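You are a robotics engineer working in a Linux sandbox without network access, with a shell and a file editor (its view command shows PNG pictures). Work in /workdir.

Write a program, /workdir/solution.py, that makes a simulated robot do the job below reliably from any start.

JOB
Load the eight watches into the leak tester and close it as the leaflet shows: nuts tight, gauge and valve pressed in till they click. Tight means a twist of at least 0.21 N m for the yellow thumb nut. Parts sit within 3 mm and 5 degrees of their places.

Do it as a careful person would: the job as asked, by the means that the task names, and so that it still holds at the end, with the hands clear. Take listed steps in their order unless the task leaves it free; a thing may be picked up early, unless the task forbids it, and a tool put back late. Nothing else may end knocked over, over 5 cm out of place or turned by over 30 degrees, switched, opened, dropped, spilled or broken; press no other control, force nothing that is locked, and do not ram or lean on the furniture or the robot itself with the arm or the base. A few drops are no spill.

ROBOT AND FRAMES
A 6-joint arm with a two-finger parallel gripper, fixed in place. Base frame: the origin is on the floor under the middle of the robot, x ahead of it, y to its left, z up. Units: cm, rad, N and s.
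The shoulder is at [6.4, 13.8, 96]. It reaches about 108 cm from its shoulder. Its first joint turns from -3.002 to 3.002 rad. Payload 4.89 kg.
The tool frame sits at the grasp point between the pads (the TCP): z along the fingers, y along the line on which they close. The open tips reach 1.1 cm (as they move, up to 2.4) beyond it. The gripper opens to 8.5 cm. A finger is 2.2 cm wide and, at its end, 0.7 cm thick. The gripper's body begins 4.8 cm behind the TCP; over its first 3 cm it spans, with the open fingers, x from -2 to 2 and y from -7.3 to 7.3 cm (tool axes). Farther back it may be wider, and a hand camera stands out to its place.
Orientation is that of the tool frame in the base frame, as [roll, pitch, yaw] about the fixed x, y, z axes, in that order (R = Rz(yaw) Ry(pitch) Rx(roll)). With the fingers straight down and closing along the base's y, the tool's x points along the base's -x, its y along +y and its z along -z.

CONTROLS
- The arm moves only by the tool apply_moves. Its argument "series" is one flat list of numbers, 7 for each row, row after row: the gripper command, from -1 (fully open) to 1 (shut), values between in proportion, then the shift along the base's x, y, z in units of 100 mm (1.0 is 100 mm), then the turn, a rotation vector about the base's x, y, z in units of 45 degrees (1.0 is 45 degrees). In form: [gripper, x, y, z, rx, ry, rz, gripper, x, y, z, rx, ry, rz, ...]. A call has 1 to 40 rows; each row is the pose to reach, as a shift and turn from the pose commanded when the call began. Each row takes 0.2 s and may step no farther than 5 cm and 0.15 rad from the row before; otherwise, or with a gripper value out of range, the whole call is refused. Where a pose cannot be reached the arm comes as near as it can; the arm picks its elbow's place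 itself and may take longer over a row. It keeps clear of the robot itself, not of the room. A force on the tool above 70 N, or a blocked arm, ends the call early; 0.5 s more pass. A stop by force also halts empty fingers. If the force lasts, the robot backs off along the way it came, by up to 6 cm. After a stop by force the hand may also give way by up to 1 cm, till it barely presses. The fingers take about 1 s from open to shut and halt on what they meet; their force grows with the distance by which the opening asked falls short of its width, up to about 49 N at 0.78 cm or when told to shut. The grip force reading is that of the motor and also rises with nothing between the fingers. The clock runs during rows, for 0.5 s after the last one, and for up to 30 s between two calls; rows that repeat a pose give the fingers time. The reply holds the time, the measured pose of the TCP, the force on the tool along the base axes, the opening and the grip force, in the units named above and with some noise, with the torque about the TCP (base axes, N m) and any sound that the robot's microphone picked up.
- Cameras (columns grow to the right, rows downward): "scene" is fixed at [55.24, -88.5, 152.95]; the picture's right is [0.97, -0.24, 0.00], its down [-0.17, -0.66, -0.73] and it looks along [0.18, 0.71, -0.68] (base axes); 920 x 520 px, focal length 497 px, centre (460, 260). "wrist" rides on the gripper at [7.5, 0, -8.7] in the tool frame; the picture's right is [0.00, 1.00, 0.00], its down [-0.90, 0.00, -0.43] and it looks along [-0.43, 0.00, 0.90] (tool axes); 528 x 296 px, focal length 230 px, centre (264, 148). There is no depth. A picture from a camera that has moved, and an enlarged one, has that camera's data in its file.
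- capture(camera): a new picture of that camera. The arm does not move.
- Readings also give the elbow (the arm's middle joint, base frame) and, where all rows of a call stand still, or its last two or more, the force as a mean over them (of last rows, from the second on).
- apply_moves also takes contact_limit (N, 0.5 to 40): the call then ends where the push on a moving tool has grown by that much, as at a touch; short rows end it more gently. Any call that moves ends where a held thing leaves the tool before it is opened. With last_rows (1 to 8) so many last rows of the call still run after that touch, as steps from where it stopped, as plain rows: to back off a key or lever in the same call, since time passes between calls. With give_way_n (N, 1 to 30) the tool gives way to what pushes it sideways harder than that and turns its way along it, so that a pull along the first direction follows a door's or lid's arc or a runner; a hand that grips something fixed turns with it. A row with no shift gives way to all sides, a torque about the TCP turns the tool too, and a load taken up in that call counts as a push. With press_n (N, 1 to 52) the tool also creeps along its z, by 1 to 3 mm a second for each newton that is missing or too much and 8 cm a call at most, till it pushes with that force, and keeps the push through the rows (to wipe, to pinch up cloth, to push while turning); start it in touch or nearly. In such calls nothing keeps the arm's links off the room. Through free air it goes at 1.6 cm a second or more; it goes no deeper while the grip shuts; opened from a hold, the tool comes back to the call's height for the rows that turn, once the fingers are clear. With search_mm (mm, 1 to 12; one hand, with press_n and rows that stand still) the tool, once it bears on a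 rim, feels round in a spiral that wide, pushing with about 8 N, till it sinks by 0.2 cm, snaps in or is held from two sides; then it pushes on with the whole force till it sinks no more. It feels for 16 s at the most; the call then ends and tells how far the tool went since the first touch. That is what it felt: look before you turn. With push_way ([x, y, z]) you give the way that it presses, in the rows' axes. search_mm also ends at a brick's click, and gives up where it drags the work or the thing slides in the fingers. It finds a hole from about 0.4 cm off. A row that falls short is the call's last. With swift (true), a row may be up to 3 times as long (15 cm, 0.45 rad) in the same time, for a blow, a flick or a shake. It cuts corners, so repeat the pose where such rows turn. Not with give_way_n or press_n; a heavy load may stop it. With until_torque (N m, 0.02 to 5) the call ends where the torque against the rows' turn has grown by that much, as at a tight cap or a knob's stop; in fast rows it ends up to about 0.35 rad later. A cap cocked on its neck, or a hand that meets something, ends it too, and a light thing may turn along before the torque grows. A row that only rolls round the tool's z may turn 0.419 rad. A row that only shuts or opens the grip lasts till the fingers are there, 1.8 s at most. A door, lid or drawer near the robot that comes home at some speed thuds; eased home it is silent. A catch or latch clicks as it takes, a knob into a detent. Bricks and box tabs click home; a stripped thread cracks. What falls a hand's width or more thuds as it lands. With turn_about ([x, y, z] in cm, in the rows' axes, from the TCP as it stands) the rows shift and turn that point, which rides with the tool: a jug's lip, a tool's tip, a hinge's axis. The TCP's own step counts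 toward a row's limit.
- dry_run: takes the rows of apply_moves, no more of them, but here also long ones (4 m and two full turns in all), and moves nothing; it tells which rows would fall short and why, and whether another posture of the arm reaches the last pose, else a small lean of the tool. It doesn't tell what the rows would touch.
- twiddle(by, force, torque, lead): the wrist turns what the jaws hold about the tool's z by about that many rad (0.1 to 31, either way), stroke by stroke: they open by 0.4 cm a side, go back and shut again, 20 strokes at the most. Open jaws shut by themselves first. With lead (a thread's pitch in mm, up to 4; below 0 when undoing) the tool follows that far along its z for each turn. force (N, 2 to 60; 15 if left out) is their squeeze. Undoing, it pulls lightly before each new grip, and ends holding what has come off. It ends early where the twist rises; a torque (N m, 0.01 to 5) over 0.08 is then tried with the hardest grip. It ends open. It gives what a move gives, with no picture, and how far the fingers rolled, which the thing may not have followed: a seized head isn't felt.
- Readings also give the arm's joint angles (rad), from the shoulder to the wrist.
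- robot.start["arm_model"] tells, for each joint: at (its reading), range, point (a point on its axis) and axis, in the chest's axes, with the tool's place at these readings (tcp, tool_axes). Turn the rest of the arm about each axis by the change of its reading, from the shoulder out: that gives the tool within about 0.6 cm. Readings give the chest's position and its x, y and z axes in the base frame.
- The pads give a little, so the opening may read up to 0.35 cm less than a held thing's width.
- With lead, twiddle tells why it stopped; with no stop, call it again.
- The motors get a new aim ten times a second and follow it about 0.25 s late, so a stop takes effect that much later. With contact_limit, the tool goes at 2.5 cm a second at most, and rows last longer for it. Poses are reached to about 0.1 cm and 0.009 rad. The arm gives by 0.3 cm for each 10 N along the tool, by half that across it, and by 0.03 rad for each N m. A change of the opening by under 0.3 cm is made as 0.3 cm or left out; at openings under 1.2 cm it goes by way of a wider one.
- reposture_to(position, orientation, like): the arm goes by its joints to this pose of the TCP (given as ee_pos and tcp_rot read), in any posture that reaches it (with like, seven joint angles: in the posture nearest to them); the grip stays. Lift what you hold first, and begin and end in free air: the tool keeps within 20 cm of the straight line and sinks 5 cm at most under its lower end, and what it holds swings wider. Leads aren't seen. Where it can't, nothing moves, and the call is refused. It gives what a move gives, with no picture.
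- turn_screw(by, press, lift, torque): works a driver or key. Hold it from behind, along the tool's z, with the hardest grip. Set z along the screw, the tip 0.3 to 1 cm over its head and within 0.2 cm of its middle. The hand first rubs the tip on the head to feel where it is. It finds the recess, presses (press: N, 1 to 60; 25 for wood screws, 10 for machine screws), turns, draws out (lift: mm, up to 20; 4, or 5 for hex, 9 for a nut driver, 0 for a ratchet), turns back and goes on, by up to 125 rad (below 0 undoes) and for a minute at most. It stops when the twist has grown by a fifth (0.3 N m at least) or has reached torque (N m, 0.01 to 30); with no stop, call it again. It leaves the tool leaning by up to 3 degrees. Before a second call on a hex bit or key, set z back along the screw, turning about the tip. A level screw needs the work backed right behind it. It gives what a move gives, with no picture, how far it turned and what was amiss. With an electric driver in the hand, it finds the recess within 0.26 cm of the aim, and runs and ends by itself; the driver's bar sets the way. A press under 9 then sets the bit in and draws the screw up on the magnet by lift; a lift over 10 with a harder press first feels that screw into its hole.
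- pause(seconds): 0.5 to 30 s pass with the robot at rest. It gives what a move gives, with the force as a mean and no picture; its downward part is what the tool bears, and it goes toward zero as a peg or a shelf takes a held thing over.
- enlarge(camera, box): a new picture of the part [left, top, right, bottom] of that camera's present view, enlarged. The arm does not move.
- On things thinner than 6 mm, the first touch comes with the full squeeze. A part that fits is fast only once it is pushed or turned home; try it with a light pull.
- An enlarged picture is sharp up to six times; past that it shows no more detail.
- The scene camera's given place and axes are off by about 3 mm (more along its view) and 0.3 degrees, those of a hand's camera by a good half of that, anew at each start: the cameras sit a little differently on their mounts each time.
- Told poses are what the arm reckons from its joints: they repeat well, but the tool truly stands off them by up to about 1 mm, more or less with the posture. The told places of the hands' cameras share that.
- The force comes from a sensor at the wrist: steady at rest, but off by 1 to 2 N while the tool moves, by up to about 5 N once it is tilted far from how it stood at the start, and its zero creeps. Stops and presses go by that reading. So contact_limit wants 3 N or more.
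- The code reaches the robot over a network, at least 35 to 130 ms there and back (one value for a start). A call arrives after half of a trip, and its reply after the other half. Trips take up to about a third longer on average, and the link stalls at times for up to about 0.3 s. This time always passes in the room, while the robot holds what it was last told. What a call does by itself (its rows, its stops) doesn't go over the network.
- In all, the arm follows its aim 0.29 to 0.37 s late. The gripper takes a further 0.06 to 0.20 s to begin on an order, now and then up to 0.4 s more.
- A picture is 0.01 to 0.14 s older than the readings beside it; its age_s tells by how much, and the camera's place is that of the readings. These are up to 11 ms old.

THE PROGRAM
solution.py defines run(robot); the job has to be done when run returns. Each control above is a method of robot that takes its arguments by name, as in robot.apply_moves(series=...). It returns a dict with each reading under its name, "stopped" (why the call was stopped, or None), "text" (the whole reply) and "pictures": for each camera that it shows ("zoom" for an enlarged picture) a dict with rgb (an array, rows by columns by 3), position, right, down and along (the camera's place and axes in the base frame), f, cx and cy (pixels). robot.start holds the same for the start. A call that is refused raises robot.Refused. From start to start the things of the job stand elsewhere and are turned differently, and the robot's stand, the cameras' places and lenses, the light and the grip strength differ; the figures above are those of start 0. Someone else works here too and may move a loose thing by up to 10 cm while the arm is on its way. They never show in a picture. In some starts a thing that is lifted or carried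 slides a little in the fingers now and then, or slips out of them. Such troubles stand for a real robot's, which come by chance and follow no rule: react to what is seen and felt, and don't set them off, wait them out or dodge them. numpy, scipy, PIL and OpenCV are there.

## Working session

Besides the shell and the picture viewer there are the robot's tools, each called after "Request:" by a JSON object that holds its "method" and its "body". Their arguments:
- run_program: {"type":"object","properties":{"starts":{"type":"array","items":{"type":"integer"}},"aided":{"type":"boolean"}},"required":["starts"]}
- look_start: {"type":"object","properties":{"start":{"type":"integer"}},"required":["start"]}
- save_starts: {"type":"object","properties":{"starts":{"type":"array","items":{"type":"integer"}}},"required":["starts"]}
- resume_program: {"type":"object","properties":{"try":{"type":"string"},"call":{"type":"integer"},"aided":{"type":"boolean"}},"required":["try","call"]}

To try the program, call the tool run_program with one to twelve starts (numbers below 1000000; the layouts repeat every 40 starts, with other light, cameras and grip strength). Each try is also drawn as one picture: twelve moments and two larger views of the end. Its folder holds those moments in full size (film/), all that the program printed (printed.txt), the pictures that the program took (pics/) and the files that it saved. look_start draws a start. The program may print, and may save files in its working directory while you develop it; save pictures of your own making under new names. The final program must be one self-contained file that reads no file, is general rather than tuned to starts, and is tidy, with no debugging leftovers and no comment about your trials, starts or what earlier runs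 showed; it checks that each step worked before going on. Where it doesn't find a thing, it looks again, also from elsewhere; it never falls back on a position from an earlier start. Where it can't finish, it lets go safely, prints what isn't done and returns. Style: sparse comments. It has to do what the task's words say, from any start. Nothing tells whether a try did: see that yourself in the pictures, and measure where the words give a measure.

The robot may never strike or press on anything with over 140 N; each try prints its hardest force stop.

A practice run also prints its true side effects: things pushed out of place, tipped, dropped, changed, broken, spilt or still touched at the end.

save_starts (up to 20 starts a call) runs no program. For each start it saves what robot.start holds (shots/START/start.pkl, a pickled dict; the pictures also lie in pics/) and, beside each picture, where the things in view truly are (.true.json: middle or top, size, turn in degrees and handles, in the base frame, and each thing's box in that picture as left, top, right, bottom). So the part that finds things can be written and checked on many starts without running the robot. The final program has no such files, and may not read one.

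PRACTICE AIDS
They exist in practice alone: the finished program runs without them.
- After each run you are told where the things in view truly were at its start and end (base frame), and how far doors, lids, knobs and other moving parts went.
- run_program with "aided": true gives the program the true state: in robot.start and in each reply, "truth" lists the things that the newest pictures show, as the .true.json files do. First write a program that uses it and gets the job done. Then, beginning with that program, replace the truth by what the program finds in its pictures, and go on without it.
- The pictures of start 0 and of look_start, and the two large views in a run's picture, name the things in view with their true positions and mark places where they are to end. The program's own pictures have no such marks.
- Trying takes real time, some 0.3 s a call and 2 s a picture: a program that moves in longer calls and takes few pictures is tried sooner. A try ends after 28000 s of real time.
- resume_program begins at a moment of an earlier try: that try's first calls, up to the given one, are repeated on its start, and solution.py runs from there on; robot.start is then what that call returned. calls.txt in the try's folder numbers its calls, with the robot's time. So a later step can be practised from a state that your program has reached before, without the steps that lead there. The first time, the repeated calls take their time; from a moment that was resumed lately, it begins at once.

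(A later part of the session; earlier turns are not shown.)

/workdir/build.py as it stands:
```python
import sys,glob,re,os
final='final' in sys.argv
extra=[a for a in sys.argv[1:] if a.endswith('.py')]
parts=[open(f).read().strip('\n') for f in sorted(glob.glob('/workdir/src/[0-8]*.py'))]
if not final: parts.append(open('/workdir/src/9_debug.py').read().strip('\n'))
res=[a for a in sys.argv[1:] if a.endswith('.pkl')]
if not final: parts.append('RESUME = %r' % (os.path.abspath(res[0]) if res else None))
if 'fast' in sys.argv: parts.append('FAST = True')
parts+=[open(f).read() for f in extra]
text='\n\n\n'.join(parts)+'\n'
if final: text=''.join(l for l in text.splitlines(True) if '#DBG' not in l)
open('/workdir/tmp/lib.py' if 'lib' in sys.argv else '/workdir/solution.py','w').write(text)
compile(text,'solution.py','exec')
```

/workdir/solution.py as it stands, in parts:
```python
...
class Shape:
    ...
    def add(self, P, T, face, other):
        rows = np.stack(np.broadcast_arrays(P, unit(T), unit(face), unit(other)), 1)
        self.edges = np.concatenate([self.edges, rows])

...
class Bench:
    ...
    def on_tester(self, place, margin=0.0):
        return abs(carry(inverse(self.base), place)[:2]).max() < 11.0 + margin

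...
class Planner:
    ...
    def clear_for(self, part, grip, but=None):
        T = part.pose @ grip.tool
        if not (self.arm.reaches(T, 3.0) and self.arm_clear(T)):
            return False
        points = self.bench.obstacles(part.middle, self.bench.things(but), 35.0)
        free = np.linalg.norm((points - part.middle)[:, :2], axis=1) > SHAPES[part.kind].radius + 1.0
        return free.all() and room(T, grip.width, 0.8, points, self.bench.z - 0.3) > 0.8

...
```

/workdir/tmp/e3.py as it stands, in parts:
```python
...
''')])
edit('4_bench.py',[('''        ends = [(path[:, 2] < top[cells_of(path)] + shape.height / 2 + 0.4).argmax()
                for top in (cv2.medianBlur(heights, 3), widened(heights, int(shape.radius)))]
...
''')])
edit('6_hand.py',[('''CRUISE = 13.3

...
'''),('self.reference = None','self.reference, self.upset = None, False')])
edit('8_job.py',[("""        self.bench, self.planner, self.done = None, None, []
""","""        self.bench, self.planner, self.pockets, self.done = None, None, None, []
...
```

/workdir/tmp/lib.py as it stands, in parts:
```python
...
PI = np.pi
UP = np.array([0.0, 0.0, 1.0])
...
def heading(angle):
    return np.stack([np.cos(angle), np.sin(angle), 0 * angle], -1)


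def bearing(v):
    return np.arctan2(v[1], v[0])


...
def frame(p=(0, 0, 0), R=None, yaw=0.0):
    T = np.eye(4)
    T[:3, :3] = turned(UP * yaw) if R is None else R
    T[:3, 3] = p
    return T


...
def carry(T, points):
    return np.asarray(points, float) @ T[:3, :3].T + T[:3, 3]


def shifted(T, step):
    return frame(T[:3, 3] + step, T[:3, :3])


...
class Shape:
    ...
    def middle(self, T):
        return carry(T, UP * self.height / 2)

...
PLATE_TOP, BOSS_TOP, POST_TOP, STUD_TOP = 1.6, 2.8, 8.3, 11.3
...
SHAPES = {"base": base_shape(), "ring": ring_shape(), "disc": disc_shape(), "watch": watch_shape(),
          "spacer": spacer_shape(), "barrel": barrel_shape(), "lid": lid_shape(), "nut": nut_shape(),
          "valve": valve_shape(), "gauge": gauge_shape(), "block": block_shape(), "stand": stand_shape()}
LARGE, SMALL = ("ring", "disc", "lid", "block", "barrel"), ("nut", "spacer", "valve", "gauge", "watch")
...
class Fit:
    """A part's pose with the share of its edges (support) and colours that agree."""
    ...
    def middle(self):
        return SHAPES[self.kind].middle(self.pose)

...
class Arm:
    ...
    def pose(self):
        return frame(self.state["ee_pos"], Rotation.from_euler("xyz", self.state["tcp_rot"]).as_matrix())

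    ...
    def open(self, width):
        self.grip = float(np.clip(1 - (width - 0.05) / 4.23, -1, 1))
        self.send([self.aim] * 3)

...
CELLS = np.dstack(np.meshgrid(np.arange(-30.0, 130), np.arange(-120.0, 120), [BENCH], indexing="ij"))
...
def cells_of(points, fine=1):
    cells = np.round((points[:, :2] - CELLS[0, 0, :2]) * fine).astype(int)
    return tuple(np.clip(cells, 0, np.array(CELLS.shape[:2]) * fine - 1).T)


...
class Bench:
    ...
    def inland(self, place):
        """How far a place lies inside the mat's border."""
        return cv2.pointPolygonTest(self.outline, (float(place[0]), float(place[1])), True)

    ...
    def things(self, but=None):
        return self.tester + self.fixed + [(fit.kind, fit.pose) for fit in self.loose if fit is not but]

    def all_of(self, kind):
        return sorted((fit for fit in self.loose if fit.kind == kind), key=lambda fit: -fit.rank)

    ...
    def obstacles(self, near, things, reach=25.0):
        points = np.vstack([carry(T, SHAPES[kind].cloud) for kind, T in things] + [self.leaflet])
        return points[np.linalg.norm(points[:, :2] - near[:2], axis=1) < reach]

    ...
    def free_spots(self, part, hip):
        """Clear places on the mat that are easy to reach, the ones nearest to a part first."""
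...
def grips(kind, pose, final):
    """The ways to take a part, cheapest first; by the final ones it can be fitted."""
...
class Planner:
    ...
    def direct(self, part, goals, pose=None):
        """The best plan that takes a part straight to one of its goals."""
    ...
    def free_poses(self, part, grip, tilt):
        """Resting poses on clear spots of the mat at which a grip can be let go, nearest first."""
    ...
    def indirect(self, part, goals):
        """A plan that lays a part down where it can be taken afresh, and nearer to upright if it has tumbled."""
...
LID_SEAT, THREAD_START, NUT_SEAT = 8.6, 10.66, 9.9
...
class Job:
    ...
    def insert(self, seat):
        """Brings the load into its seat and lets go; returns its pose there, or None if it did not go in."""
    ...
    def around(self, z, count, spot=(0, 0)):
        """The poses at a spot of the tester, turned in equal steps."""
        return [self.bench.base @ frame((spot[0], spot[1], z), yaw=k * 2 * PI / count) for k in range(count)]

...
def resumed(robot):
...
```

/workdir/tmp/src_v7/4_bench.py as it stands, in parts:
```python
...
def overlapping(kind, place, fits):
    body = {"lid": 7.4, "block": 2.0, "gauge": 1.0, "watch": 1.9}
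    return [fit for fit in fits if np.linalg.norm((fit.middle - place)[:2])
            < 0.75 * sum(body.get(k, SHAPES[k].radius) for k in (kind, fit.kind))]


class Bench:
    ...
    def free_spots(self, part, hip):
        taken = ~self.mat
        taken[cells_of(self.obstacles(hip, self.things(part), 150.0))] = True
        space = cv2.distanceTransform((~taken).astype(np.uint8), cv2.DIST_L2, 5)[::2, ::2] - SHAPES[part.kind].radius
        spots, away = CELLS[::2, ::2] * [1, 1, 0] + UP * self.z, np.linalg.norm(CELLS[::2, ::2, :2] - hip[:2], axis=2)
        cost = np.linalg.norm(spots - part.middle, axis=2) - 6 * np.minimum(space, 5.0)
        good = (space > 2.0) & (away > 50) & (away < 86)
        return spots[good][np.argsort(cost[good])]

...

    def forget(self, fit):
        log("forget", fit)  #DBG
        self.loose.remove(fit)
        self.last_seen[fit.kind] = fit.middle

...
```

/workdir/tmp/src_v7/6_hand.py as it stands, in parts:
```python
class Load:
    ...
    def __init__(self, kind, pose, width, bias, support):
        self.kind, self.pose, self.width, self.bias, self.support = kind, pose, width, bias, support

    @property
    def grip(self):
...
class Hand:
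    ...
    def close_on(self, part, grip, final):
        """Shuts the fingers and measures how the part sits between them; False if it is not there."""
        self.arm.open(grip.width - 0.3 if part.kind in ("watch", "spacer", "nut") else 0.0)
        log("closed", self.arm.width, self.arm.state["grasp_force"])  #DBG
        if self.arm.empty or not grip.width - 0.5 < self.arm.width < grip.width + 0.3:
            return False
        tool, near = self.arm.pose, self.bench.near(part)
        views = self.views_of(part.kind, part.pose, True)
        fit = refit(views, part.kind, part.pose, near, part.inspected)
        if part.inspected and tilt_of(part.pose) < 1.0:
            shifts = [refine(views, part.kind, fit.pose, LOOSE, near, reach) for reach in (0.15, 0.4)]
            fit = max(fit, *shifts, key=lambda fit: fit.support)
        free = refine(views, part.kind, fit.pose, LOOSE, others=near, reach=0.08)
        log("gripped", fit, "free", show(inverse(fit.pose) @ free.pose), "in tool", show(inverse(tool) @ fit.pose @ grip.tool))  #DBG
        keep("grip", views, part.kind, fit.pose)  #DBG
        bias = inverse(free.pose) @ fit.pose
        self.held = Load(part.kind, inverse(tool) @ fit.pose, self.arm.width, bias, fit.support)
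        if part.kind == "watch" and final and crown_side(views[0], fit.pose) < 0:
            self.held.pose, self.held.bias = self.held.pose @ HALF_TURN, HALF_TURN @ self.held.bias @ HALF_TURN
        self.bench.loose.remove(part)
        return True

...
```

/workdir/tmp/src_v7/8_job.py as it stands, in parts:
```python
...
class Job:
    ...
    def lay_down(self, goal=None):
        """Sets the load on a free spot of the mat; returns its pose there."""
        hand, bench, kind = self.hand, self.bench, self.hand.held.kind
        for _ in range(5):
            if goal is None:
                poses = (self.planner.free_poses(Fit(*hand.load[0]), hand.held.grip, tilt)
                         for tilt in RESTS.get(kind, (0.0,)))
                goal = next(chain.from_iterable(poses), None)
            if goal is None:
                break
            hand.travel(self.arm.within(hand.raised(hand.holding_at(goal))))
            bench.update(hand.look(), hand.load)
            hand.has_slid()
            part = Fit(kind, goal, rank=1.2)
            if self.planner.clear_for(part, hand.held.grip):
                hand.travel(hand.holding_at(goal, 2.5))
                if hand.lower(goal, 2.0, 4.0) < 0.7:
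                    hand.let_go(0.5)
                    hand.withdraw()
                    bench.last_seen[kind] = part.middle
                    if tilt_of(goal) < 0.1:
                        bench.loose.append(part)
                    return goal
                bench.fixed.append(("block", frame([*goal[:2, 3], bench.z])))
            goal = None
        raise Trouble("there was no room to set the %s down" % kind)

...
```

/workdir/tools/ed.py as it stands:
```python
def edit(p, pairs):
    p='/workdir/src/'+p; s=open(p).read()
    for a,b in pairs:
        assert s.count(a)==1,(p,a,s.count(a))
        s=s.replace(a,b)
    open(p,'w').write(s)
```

Request:
{"method": "run_program", "body": {"starts": [120,124]}}

```text
start 120: the program ran to its end; ended at 114 s after 64 calls; force stops 0; side effects: none; picture: runs/030_start120/film.png
truly, at the start (base frame, cm): red sealing ring middle [96.0, 37.1, 75.5], turned -9.0 degrees; clear pressure barrel middle [94.7, 15.5, 77.5], turned 153.0 degrees; blue pressure lid middle [91.9, -37.6, 75.7], turned 172.0 degrees; carousel disc middle [73.4, 44.2, 74.8], turned -125.0 degrees; orange spacer middle [73.2, 15.7, 74.6], turned 2.0 degrees; sealed grey watch middle [84.3, -19.6, 74.5], turned 155.0 degrees; sealed grey watch middle [67.6, -18.9, 74.5], turned -157.0 degrees; sealed grey watch middle [66.9, -36.7, 74.5], turned -93.0 degrees; sealed grey watch middle [75.1, -26.3, 74.5], turned -25.0 degrees; carousel disc middle [72.8, 25.7, 74.8], turned 83.0 degrees; orange spacer middle [65.4, 14.0, 74.6], turned 60.0 degrees; sealed grey watch middle [75.5, -17.9, 74.5], turned -101.0 degrees; sealed grey watch middle [68.4, -46.1, 74.5], turned 172.0 degrees; sealed grey watch middle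 [68.1, -52.6, 74.5], turned 162.0 degrees; sealed grey watch middle [76.5, -40.8, 74.5], turned -72.0 degrees; yellow thumb nut middle [86.5, -58.1, 74.9], turned 74.0 degrees
truly, at the end (base frame, cm): red sealing ring middle [86.0, -3.6, 75.8], turned 37.0 degrees; clear pressure barrel middle [94.7, 15.5, 77.5], turned 153.0 degrees; blue pressure lid middle [91.9, -37.6, 75.7], turned 172.0 degrees; carousel disc middle [73.4, 44.2, 74.8], turned -125.0 degrees; orange spacer middle [73.2, 15.7, 74.6], turned 2.0 degrees; sealed grey watch middle [67.6, -18.9, 74.5], turned -157.0 degrees; sealed grey watch middle [66.9, -36.7, 74.5], turned -93.0 degrees; sealed grey watch middle [75.1, -26.3, 74.5], turned -25.0 degrees; carousel disc middle [72.8, 25.7, 74.8], turned 83.0 degrees; orange spacer middle [65.4, 14.0, 74.6], turned 60.0 degrees; sealed grey watch middle [75.5, -17.9, 74.5], turned -101.0 degrees; sealed grey watch middle [68.4, -46.1, 74.5], turned 172.0 degrees; sealed grey watch middle [68.1, -52.6, 74.5], turned 162.0 degrees; sealed grey watch middle [76.5, -40.8, 74.5], turned -72.0 degrees; yellow thumb nut middle [75.5, -34.1, 74.9], turned -120.0 degrees; pressure gauge middle [69.6, -1.7, 75.8], turned 179.0 degrees
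Stopped: practice fault. Not done: lower disc, lower watches, lower spacer, upper disc, upper watches, upper spacer, barrel, lid, nuts, valve, gauge.

start 124: the program ran to its end; ended at 121 s after 65 calls; force stops 0; side effects: none; picture: runs/030_start124/film.png
truly, at the start (base frame, cm): red sealing ring middle [84.6, 39.5, 75.5], turned 24.0 degrees; clear pressure barrel middle [78.6, 19.5, 77.5], turned -1.0 degrees; blue pressure lid middle [82.8, -26.3, 75.7], turned -106.0 degrees; carousel disc middle [63.5, 40.4, 74.8], turned -92.0 degrees; orange spacer middle [61.8, 4.6, 74.6], turned -45.0 degrees; sealed grey watch middle [58.4, -39.4, 74.5], turned 113.0 degrees; sealed grey watch middle [70.8, -45.9, 74.5], turned 83.0 degrees; sealed grey watch middle [58.0, -29.9, 74.5], turned -96.0 degrees; sealed grey watch middle [67.5, -55.9, 74.5], turned 75.0 degrees; carousel disc middle [60.4, 17.9, 74.8], turned -132.0 degrees; orange spacer middle [55.2, 3.2, 74.6], turned -28.0 degrees; sealed grey watch middle [66.3, -19.0, 74.5], turned -104.0 degrees; sealed grey watch middle [87.1, -45.3, 74.5], turned -144.0 degrees; sealed grey watch middle [67.1, -30.2, 74.5], turned -86.0 degrees; sealed grey watch middle [67.4, -36.1, 74.5], turned -117.0 degrees; yellow thumb nut middle [57.4, -49.0, 74.9], turned -167.0 degrees
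truly, at the end (base frame, cm): red sealing ring middle [76.1, -3.5, 75.8], turned -22.0 degrees; clear pressure barrel middle [78.6, 19.5, 77.5], turned -1.0 degrees; blue pressure lid middle [82.8, -26.3, 75.7], turned -106.0 degrees; carousel disc middle [63.5, 40.4, 74.8], turned -92.0 degrees; orange spacer middle [61.8, 4.6, 74.6], turned -45.0 degrees; sealed grey watch middle [58.4, -39.4, 74.5], turned 113.0 degrees; sealed grey watch middle [70.8, -45.9, 74.5], turned 83.0 degrees; sealed grey watch middle [58.0, -29.9, 74.5], turned -96.0 degrees; sealed grey watch middle [67.5, -55.9, 74.5], turned 75.0 degrees; carousel disc middle [60.4, 17.9, 74.8], turned -132.0 degrees; orange spacer middle [55.2, 3.2, 74.6], turned -28.0 degrees; sealed grey watch middle [66.3, -19.0, 74.5], turned -104.0 degrees; sealed grey watch middle [87.1, -45.3, 74.5], turned -144.0 degrees; sealed grey watch middle [67.1, -30.2, 74.5], turned -86.0 degrees; sealed grey watch middle [67.4, -36.1, 74.5], turned -117.0 degrees; yellow thumb nut middle [57.4, -49.0, 74.9], turned -167.0 degrees
Stopped: practice fault. Not done: lower disc, lower watches, lower spacer, upper disc, upper watches, upper spacer, barrel, lid, nuts, valve, gauge.
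```

```bash
cd /workdir && for s in 120 124; do grep -A200 '===== lower disc' runs/030_start$s/log.txt | cut -c1-190 | tail -32; echo; done
```

```text
===== lower disc call 49 time 85.4 cpu 8

plan disc[72.75 25.67 73.87 y82.6 t0.1] s0.99 c1.00 n200 final tool [72.75 25.67 77.12 y172.6 t179.9] cost 0.42 0.8 goal [85.96 -3.46 76.66 y89.9 t0.0]
  move 16 {} [72.75 25.68 89.59] [72.72, 25.66, 89.56] [0.5, -0.2, 0.2] 1.77 None 
  move 3 {} [72.74 25.67 89.58] [72.73, 25.65, 89.56] [0.5, -0.1, 0.3] 3.95 None 
  move 4 {'contact_limit': 6.0} [72.76 25.74 80.63] [72.75, 25.72, 80.62] [0.1, -0.3, 0.5] 3.95 None 
close disc[72.76 25.76 73.89 y82.6 t0.1] s0.96 c1.00 n251 was [72.76 25.73 73.88 y82.6 t0.1]
  move 1 {} [72.77 25.76 80.14] [72.76, 25.75, 80.13] [0.1, 0.2, 0.7] 3.95 None 
  move 7 {'contact_limit': 5.0} [72.77 25.76 77.14] [72.78, 25.73, 77.15] [0.2, 0.1, 0.6] 3.95 None 
  move 3 {} [72.77 25.76 77.14] [72.78, 25.72, 77.16] [-1.1, -0.2, 2.9] 2.39 None 
closed 2.39 40.5
gripped disc[72.74 25.74 73.92 y82.6 t0.2] s0.93 c1.00 n195 free [-0.00 0.01 0.01 y-0.0 t0.1] in tool [0.04 0.02 -0.01 y-0.2 t0.3]
  move 9 {} [72.77 25.76 90.44] [72.81, 25.75, 90.48] [0.4, 0.0, -0.9] 2.39 None 
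Traceback (most recent call last):
  File "solution.py", line 2249, in run
    step()
    ~~~~^^
  File "solution.py", line 2215, in <lambda>
    ("lower disc", lambda: self.fit_part("disc", BOSS_TOP, POST_TOP, 4)),
                           ~~~~~~~~~~~~~^^^^^^^^^^^^^^^^^^^^^^^^^^^^^^^
  File "solution.py", line 2172, in fit_part
    self.fill(Seat(kind, self.around(z, count, spot), top - z))
    ~~~~~~~~~^^^^^^^^^^^^^^^^^^^^^^^^^^^^^^^^^^^^^^^^^^^^^^^^^^
  File "solution.py", line 2023, in fill
    goal = self.insert(seat)
  File "solution.py", line 2374, in bad_insert
    raise IndexError("practice fault")
IndexError: practice fault

  move 35 {'contact_limit': 4.0} [72.78 25.76 73.86] [72.79, 25.76, 77.16] [0.4, 0.1, 0.4] 2.39 stopped in row 30: the force on the tool changed by as much as was ask 
  move 3 {} [72.78 25.76 77.16] [72.79, 25.75, 77.16] [0.1, -0.1, 0.5] 3.17 None 
  move 6 {} [72.78 25.76 89.59] [72.76, 25.75, 89.58] [0.4, -0.1, 0.1] 3.17 None 

===== lower disc call 50 time 92.0 cpu 9

plan disc[63.50 40.54 73.99 y-1.6 t0.1] s0.99 c1.00 n200 final tool [63.50 40.53 77.24 y178.4 t179.9] cost 0.43 0.8 goal [75.98 -3.42 76.79 y0.1 t0.0]
  move 16 {} [63.5  40.53 89.72] [63.51, 40.56, 89.69] [-0.4, -0.2, -0.2] 1.68 None 
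  move 3 {} [63.5  40.54 89.71] [63.51, 40.55, 89.69] [-0.7, 0.1, -0.1] 3.97 None 
  move 4 {'contact_limit': 6.0} [63.49 40.48 80.74] [63.5, 40.48, 80.77] [-0.8, 0.3, 0.4] 3.97 None 
close disc[63.52 40.46 74.02 y-1.6 t0.1] s0.96 c1.00 n251 was [63.49 40.49 73.99 y-1.6 t0.1]
  move 1 {} [63.51 40.45 80.27] [63.57, 40.44, 80.23] [-0.7, 0.7, 0.6] 3.97 None 
  move 7 {'contact_limit': 5.0} [63.51 40.45 77.27] [63.58, 40.46, 77.22] [-0.4, 0.5, -0.2] 3.97 None 
  move 3 {} [63.51 40.45 77.27] [63.58, 40.46, 77.23] [-1.2, -0.2, 1.0] 2.4 None 
closed 2.4 46.9
gripped disc[63.50 40.52 73.99 y-1.5 t0.1] s0.92 c1.00 n201 free [0.00 -0.00 -0.01 y0.0 t0.0] in tool [0.08 0.05 -0.01 y-0.2 t0.2]
  move 10 {} [63.51 40.45 90.55] [63.58, 40.47, 90.56] [-0.7, 0.4, -1.4] 2.4 None 
Traceback (most recent call last):
  File "solution.py", line 2249, in run
    step()
    ~~~~^^
  File "solution.py", line 2215, in <lambda>
    ("lower disc", lambda: self.fit_part("disc", BOSS_TOP, POST_TOP, 4)),
                           ~~~~~~~~~~~~~^^^^^^^^^^^^^^^^^^^^^^^^^^^^^^^
  File "solution.py", line 2172, in fit_part
    self.fill(Seat(kind, self.around(z, count, spot), top - z))
    ~~~~~~~~~^^^^^^^^^^^^^^^^^^^^^^^^^^^^^^^^^^^^^^^^^^^^^^^^^^
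  File "solution.py", line 2023, in fill
    goal = self.insert(seat)
  File "solution.py", line 2374, in bad_insert
    raise IndexError("practice fault")
IndexError: practice fault

  move 35 {'contact_limit': 4.0} [63.53 40.46 73.99] [63.62, 40.47, 77.24] [-0.6, 1.2, 0.4] 2.4 stopped in row 29: the force on the tool changed by as much as was ask 
  move 3 {} [63.53 40.46 77.24] [63.62, 40.47, 77.24] [-0.4, 0.6, -0.3] 3.17 None 
  move 6 {} [63.53 40.46 89.72] [63.53, 40.47, 89.77] [-0.5, 1.0, 0.3] 3.17 None 
```

```bash
cd /workdir && cat tools/off.py; python3 build.py lib && cat > tmp/t16.py <<'E'
import sys,glob,os,pickle,types
os.chdir('/workdir/tmp')
exec(open('/workdir/tmp/lib.py').read())
log=lambda *a:None
def load(c):
    global RESUME
    RESUME=c
    st=pickle.load(open(c,'rb'))
    r=types.SimpleNamespace(start=st['start'])
    return resumed(r)
for run in sorted(glob.glob('/workdir/'+sys.argv[1])):
    cs=sorted(glob.glob(run+'/c[0-9]*.pkl'))
    out=[]
    for i,kind in ((0,'ring'),(1,'disc'),(2,'watch'),(4,'disc'),(7,'barrel'),(8,'lid')):
        if i>=len(cs): continue
        job=load(cs[i]); b=job.bench
        parts=b.all_of(kind)
        if not parts: out.append(kind+':?'); continue
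        p=parts[0]; b.loose.remove(p)
        g=grips(kind,p.pose,True)[0]
        f=Fit(kind,shifted(p.pose,UP*13))
        out.append('%s: spots %d poses %d'%(kind,len(b.free_spots(f,job.arm.hip)),len(list(islice(job.planner.free_poses(f,g,0.0),5)))))
    print(run[-12:],' | '.join(out))
E
python3 tmp/t16.py 'runs/030_start*'; python3 tmp/t16.py 'runs/029_start*'
```

```text
import sys; sys.path[:0]=['/workdir/tmp','/workdir/tools']
import lib
from lib import *
class Fake:
    start={}; calls=0
def load(path):
    lib.RESUME=path
    return resumed(Fake())
030_start120 ring: spots 0 poses 0 | disc: spots 0 poses 0
030_start124 ring: spots 0 poses 0 | disc: spots 0 poses 0
/029_start80 ring: spots 0 poses 0 | disc: spots 0 poses 0 | watch: spots 34 poses 5 | disc: spots 1 poses 5 | barrel: spots 44 poses 5 | lid: spots 4 poses 5
/029_start84 ring: spots 0 poses 0 | disc: spots 0 poses 0 | watch: spots 67 poses 5 | disc: spots 0 poses 0 | barrel: spots 53 poses 5 | lid: spots 8 poses 5
/029_start86 ring: spots 0 poses 0 | disc: spots 0 poses 0 | watch: spots 115 poses 5 | disc: spots 9 poses 5 | barrel: spots 88 poses 5 | lid: spots 13 poses 5
/029_start87 ring: spots 0 poses 0 | disc: spots 0 poses 0 | watch: spots 113 poses 5 | disc: spots 1 poses 5 | barrel: spots 66 poses 5 | lid: spots 7 poses 5
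/029_start88 ring: spots 0 poses 0 | disc: spots 0 poses 0 | watch: spots 77 poses 5 | disc: spots 1 poses 5 | barrel: spots 26 poses 5 | lid: spots 0 poses 0
/029_start89 ring: spots 0 poses 0 | disc: spots 0 poses 0 | watch: spots 56 poses 5 | disc: spots 0 poses 0 | barrel: spots 74 poses 5 | lid: spots 5 poses 5
/029_start91 ring: spots 0 poses 0 | disc: spots 0 poses 0 | watch: spots 73 poses 5 | disc: spots 41 poses 5 | barrel: spots 76 poses 5 | lid: spots 8 poses 5
/029_start92 ring: spots 0 poses 0 | disc: spots 0 poses 0 | watch: spots 60 poses 5 | disc: spots 20 poses 5 | barrel: spots 51 poses 5 | lid: spots 0 poses 0
/029_start93 ring: spots 0 poses 0 | disc: spots 0 poses 0 | watch: spots 61 poses 5 | disc: spots 0 poses 0 | barrel: spots 32 poses 5 | lid: spots 1 poses 5
/029_start97 ring: spots 0 poses 0 | disc: spots 0 poses 0 | watch: spots 106 poses 5 | disc: spots 15 poses 5 | barrel: spots 86 poses 5 | lid: spots 6 poses 5
/029_start98 ring: spots 0 poses 0 | disc: spots 0 poses 0 | watch: spots 101 poses 5 | disc: spots 0 poses 0 | barrel: spots 51 poses 5 | lid: spots 0 poses 0
/029_start99 ring: spots 0 poses 0 | disc: spots 0 poses 0 | watch: spots 123 poses 5 | disc: spots 0 poses 0 | barrel: spots 93 poses 5 | lid: spots 12 poses 5
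```

```bash
cd /workdir && cat > tmp/t17.py <<'E'
import sys,glob,os,pickle,types
os.chdir('/workdir/tmp')
exec(open('/workdir/tmp/lib.py').read())
log=lambda *a:None
def load(c):
    global RESUME
    RESUME=c
    st=pickle.load(open(c,'rb'))
    return resumed(types.SimpleNamespace(start=st['start']))
tiles=[]
for s in sys.argv[1:]:
    job=load(sorted(glob.glob('/workdir/runs/029_start%s/c[0-9]*.pkl'%s))[0]); b=job.bench
    img=np.zeros(b.mat.shape+(3,),np.uint8); img[b.mat]=(60,140,60)
    away=np.linalg.norm(CELLS[...,:2]-job.arm.hip[:2],axis=2)
    img[(abs(away-86)<.5)|(abs(away-50)<.5)]=(255,255,0)
    img[cells_of(b.obstacles(job.arm.hip,b.things(),150.0))]=(255,255,255)
    tiles.append(cv2.resize(img[50:][::-1,::-1][:,40:220],None,fx=3,fy=3,interpolation=cv2.INTER_NEAREST))
cv2.imwrite('a.png',np.vstack([np.hstack(tiles[i:i+2]) for i in range(0,len(tiles),2)]))
E
python3 tmp/t17.py 80 84 89 92 93 98
```

```text
(no output)
```

View /workdir/tmp/a.png

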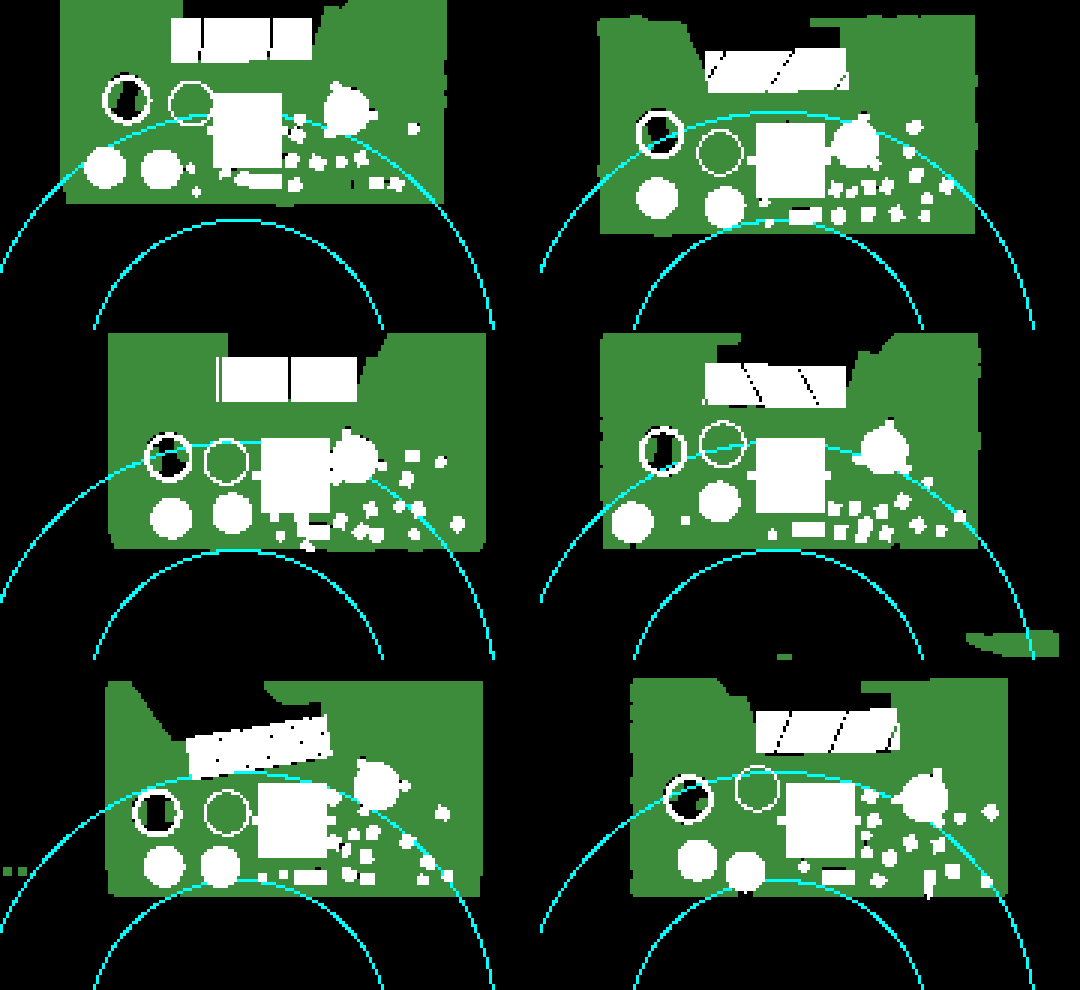

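```bash
cd /workdir && python3 - <<'E'
import sys
sys.path.insert(0,'/workdir/tools')
from ed import edit
edit('4_bench.py',[("""        cost = np.linalg.norm(spots - part.middle, axis=2) - 6 * np.minimum(space, 5.0)
        good = (space > 2.0) & (away > 50) & (away < 86)
""","""        cost = np.linalg.norm(spots - part.middle, axis=2) - 6 * np.minimum(space, 5.0) + 10 * np.maximum(away - 86, 0)
        margin, farthest = (0.8, 97.0) if part.kind in LARGE else (2.0, 86.0)
        good = (space > margin) & (away > 50) & (away < farthest)
"""),
("""    def forget(self, fit):
""","""    def vacate(self, fit):
        self.loose.remove(fit)
        self.mat |= np.linalg.norm(CELLS[..., :2] - fit.middle[:2], axis=2) < SHAPES[fit.kind].radius + 1.5

    def forget(self, fit):
""")])
edit('6_hand.py',[("        self.bench.loose.remove(part)\n","        self.bench.vacate(part)\n")])
E
python3 build.py lib && cat > tmp/t16.py <<'E'
import sys,glob,os,pickle,types,time
os.chdir('/workdir/tmp')
exec(open('/workdir/tmp/lib.py').read())
log=lambda *a:None
def load(c):
    global RESUME
    RESUME=c
    st=pickle.load(open(c,'rb'))
    return resumed(types.SimpleNamespace(start=st['start']))
for run in sorted(glob.glob('/workdir/'+sys.argv[1])):
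    cs=sorted(glob.glob(run+'/c[0-9]*.pkl'))
    out=[]
    for i,kind,z,n in ((0,'ring',PLATE_TOP,24),(1,'disc',BOSS_TOP,4),(4,'disc',5.6,4),(7,'barrel',2.1,24),(8,'lid',LID_SEAT,3)):
        job=load(cs[i]); b=job.bench
        first=load(cs[0]).bench
        for f in first.sure:
            if f.kind!='block' and not overlapping(f.kind,f.middle,b.loose): b.loose.append(f); b.vacate(f)
        parts=b.all_of(kind)
        if not parts: out.append(kind+':?'); continue
        goals=job.around(z,n)
        plan=job.planner.direct(parts[0],goals) or job.planner.direct(parts[-1],goals)
        if not plan: out.append(kind+':nodirect'); continue
        p=plan.part; b.vacate(p)
        if kind=='ring': b.fixed.append(("stand", frame([*p.pose[:2, 3], b.z])))
        f=Fit(kind,shifted(plan.goal,UP*8))
        ps=list(islice(job.planner.free_poses(f,plan.grip,0.0),5))
        # the part a long way out: can it be brought nearer?
        far=Fit(kind,frame(job.arm.hip*[1,1,0]+heading(bearing(p.middle-job.arm.hip))*{'ring':105,'disc':97,'barrel':105,'lid':108}[kind]+UP*b.z),rank=1.3)
        far.pose[:3,:3]=p.pose[:3,:3]
        if kind=='ring': b.fixed=[]
        b.loose.append(far); t=time.time()
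        d=job.planner.direct(far,goals); ind=None if d else job.planner.indirect(far,goals)
        out.append('%s %d/%d far:%s'%(kind,len(b.free_spots(f,job.arm.hip)),len(ps),'D' if d else 'I' if ind else 'NO')+('(%.0fs)'%(time.time()-t) if time.time()-t>3 else ''))
    print(run[-12:],' | '.join(out))
E
python3 tmp/t16.py 'runs/029_start*'
```

```text
/029_start80 ring 5/0 far:I | disc 37/5 far:NO | disc 90/5 far:I | barrel 173/5 far:I | lid 48/5 far:NO
/029_start84 ring 38/5 far:I | disc 77/5 far:I | disc 121/5 far:I | barrel 181/5 far:I | lid 52/5 far:NO
/029_start86 ring 55/0 far:I | disc 31/5 far:NO | disc 131/5 far:NO | barrel 148/5 far:NO | lid 63/5 far:NO
/029_start87 ring 72/0 far:I | disc 68/5 far:I | disc 159/5 far:I | barrel 207/5 far:NO | lid 114/5 far:NO
/029_start88 ring 38/0 far:I | disc 49/5 far:I | disc 138/5 far:I | barrel 151/5 far:I | lid 98/5 far:NO
/029_start89 ring 48/0 far:I | disc 60/5 far:I | disc 107/5 far:I | barrel 131/5 far:I | lid 40/5 far:NO
/029_start91 ring 104/5 far:I | disc 111/5 far:NO | disc 144/5 far:I | barrel 156/5 far:NO | lid 53/5 far:NO
/029_start92 ring 34/0 far:I | disc 38/5 far:I | disc 75/5 far:I | barrel 129/5 far:I | lid 59/5 far:NO
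/029_start93 ring 65/5 far:I | disc 39/5 far:I | disc 97/5 far:NO | barrel 173/5 far:NO | lid 74/5 far:NO
/029_start97 ring 66/5 far:I | disc 64/5 far:I | disc 171/5 far:I | barrel 184/5 far:I | lid 86/5 far:NO
/029_start98 ring 74/5 far:I | disc 75/5 far:I | disc 150/5 far:I | barrel 169/5 far:I | lid 62/5 far:NO
/029_start99 ring 105/5 far:I | disc 95/5 far:I | disc 144/5 far:I | barrel 220/5 far:I | lid 117/5 far:NO
```

```bash
cd /workdir && grep -h "not as planned\|^DOUBT" runs/02[5-9]_*/log.txt | sed -E 's/\[.*//' | sort | uniq -c; grep -h "RELAY" runs/02[5-9]_*/log.txt | sed -E 's/\[.*//' | sort | uniq -c
```

```text
     20 DOUBT disc
      1 DOUBT gauge
      1 DOUBT lid
     10 DOUBT nut
      2 DOUBT spacer
      1 DOUBT valve
      5 DOUBT watch
      7 not as planned gauge
      1 not as planned lid
      1 not as planned nut
      3 not as planned valve
      4 not as planned watch
      6 plan gauge
     25 plan nut
     17 plan valve
     46 plan watch
```

```bash
cd /workdir && cat > tmp/t18.py <<'E'
import sys,glob,os,pickle,types,time
os.chdir('/workdir/tmp')
exec(open('/workdir/tmp/lib.py').read())
log=lambda *a:None
def load(c):
    global RESUME
    RESUME=c
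    st=pickle.load(open(c,'rb'))
    return resumed(types.SimpleNamespace(start=st['start']))
rng=np.random.default_rng(1)
run=sys.argv[1]
cs=sorted(glob.glob(run+'/c[0-9]*.pkl'))
out=[]
for i,kind,z,n in ((0,'ring',PLATE_TOP,24),(1,'disc',BOSS_TOP,4),(4,'disc',5.6,4),(7,'barrel',2.1,24),(8,'lid',LID_SEAT,3)):
    job=load(cs[i]); b=job.bench
    for f in load(cs[0]).bench.sure:
        if f.kind!='block' and not overlapping(f.kind,f.middle,b.loose): b.loose.append(f); b.vacate(f)
    if not b.all_of(kind): continue
    p=b.all_of(kind)[0]; goals=job.around(z,n); home=p.pose.copy(); res=Counter(); bad=[]
    for a in np.arange(12)*PI/6:
        T=shifted(home,heading(a)*10); T[2,3]=b.z
        pts=b.obstacles(T[:3,3],b.things(p)); pts=pts[pts[:,2]<b.z+SHAPES[kind].height+.5]
        mine=carry(T,SHAPES[kind].cloud)
        if (len(pts) and cKDTree(pts[:,:2]).query(mine[:,:2])[0].min()<0.6) or b.inland(T[:3,3])<SHAPES[kind].radius: continue
        p.pose=T
        d=job.planner.direct(p,goals); ind=None if d else job.planner.indirect(p,goals)
        res['D' if d else 'I' if ind else 'NO']+=1
        if not d and not ind: bad.append(round(float(np.linalg.norm((T[:3,3]-job.arm.hip)[:2])),1))
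    out.append('%s %s %s'%(kind,dict(res),bad or ''))
print(run[-12:],' | '.join(out))
E
ls -d /workdir/runs/029_start* | OMP_NUM_THREADS=1 xargs -P 6 -n1 python3 tmp/t18.py; nproc
```

```text
/029_start89 ring {'D': 6}  | disc {'D': 2}  | disc {'D': 2}  | barrel {'D': 4}  | lid {'D': 5} 
/029_start84 ring {'D': 7}  | disc {'D': 5}  | disc {'D': 2}  | barrel {'D': 4}  | lid {'D': 2} 
/029_start86 ring {'D': 5}  | disc {}  | disc {'D': 2}  | barrel {'D': 4}  | lid {'D': 7, 'I': 1} 
/029_start88 ring {'D': 6, 'NO': 1} [99.0] | disc {'D': 2}  | disc {'D': 4}  | barrel {'D': 4}  | lid {'D': 7} 
/029_start87 ring {'D': 10}  | disc {'D': 4}  | disc {'D': 5}  | barrel {'D': 4}  | lid {'I': 3, 'D': 9} 
/029_start93 ring {'D': 4}  | disc {'D': 1}  | disc {'D': 2}  | barrel {'D': 2}  | lid {'D': 8} 
/029_start91 ring {'D': 7}  | disc {'D': 4}  | disc {'D': 1}  | barrel {'D': 5}  | lid {'D': 6} 
/029_start97 ring {'D': 6}  | disc {'D': 2}  | disc {'D': 5}  | barrel {'D': 2}  | lid {'D': 7} 
/029_start98 ring {'D': 7}  | disc {'D': 3}  | disc {'D': 5}  | barrel {'D': 2}  | lid {'D': 9} 
/029_start80 ring {'I': 5, 'D': 2}  | disc {'D': 2}  | disc {'D': 4}  | barrel {'D': 1}  | lid {'D': 6} 
/029_start92 ring {'NO': 3, 'D': 6} [100.5, 101.3, 99.7] | disc {'D': 3}  | disc {'D': 3}  | barrel {'D': 2}  | lid {'D': 10} 
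/029_start99 ring {'D': 9}  | disc {'D': 2}  | disc {'D': 4}  | barrel {'D': 5}  | lid {'D': 5} 
2
```

```bash
cd /workdir && python3 - <<'E'
import sys
sys.path.insert(0,'/workdir/tools')
from ed import edit
edit('6_hand.py',[("""        self.kind, self.pose, self.width, self.bias, self.support = kind, pose, width, bias, support
""","""        self.kind, self.pose, self.width, self.bias, self.support = kind, pose, width, bias, support
        self.origin = None
"""),
("""        self.bench.vacate(part)
""","""        if part.kind in LARGE and not self.bench.on_tester(part.middle, 1.0):
            self.held.origin = fit.pose
        self.bench.vacate(part)
""")])
edit('8_job.py',[('''"""Sets the load on a free spot of the mat; returns its pose there."""''','''"""Sets the load on a free spot of the mat, else back where it lay; returns its pose there."""'''),
("goal = next(chain.from_iterable(poses), None)","goal = next(chain.from_iterable(poses), hand.held.origin)"),
("            if self.planner.clear_for(part, hand.held.grip):","            if goal is hand.held.origin or self.planner.clear_for(part, hand.held.grip):")])
E
cat > tmp/relay.py <<'E'
_insert2 = Job.insert
ONCE = set()


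def relay_insert(self, seat):
    key = seat.kind, len(self.bench.fitted)
    if seat.kind in LARGE and key not in ONCE:
        ONCE.add(key)
        log("TESTRELAY", seat.kind)
        return None
    return _insert2(self, seat)


Job.insert = relay_insert
E
cat > tmp/cfg3.py <<'E'
SEED, OVER, TUMBLE = 5, 0.6, 0.7
CHANCE = dict(ring=0.4, disc=0.4, barrel=0.3, lid=0.4, valve=0.5, gauge=0.5, nut=0.2, spacer=0.3, watch=0.08)
E
python3 build.py fast tmp/drop.py tmp/relay.py tmp/cfg3.py; sed -n '/def lay_down/,/def fill/p' solution.py
```

```text
    def lay_down(self, goal=None):
        """Sets the load on a free spot of the mat, else back where it lay; returns its pose there."""
        hand, bench, kind = self.hand, self.bench, self.hand.held.kind
        for _ in range(5):
            if goal is None:
                poses = (self.planner.free_poses(Fit(*hand.load[0]), hand.held.grip, tilt)
                         for tilt in RESTS.get(kind, (0.0,)))
                goal = next(chain.from_iterable(poses), hand.held.origin)
            if goal is None:
                break
            hand.travel(self.arm.within(hand.raised(hand.holding_at(goal))))
            bench.update(hand.look(), hand.load)
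            hand.has_slid()
            part = Fit(kind, goal, rank=1.2)
            if goal is hand.held.origin or self.planner.clear_for(part, hand.held.grip):
                hand.travel(hand.holding_at(goal, 2.5))
                if hand.lower(goal, 2.0, 4.0) < 0.7:
                    hand.let_go(0.5)
                    hand.withdraw()
                    bench.last_seen[kind] = part.middle
                    if tilt_of(goal) < 0.1:
                        bench.loose.append(part)
                    return goal
                bench.fixed.append(("block", frame([*goal[:2, 3], bench.z])))
            goal = None
        raise Trouble("there was no room to set the %s down" % kind)

    def fill(self, seat):
```

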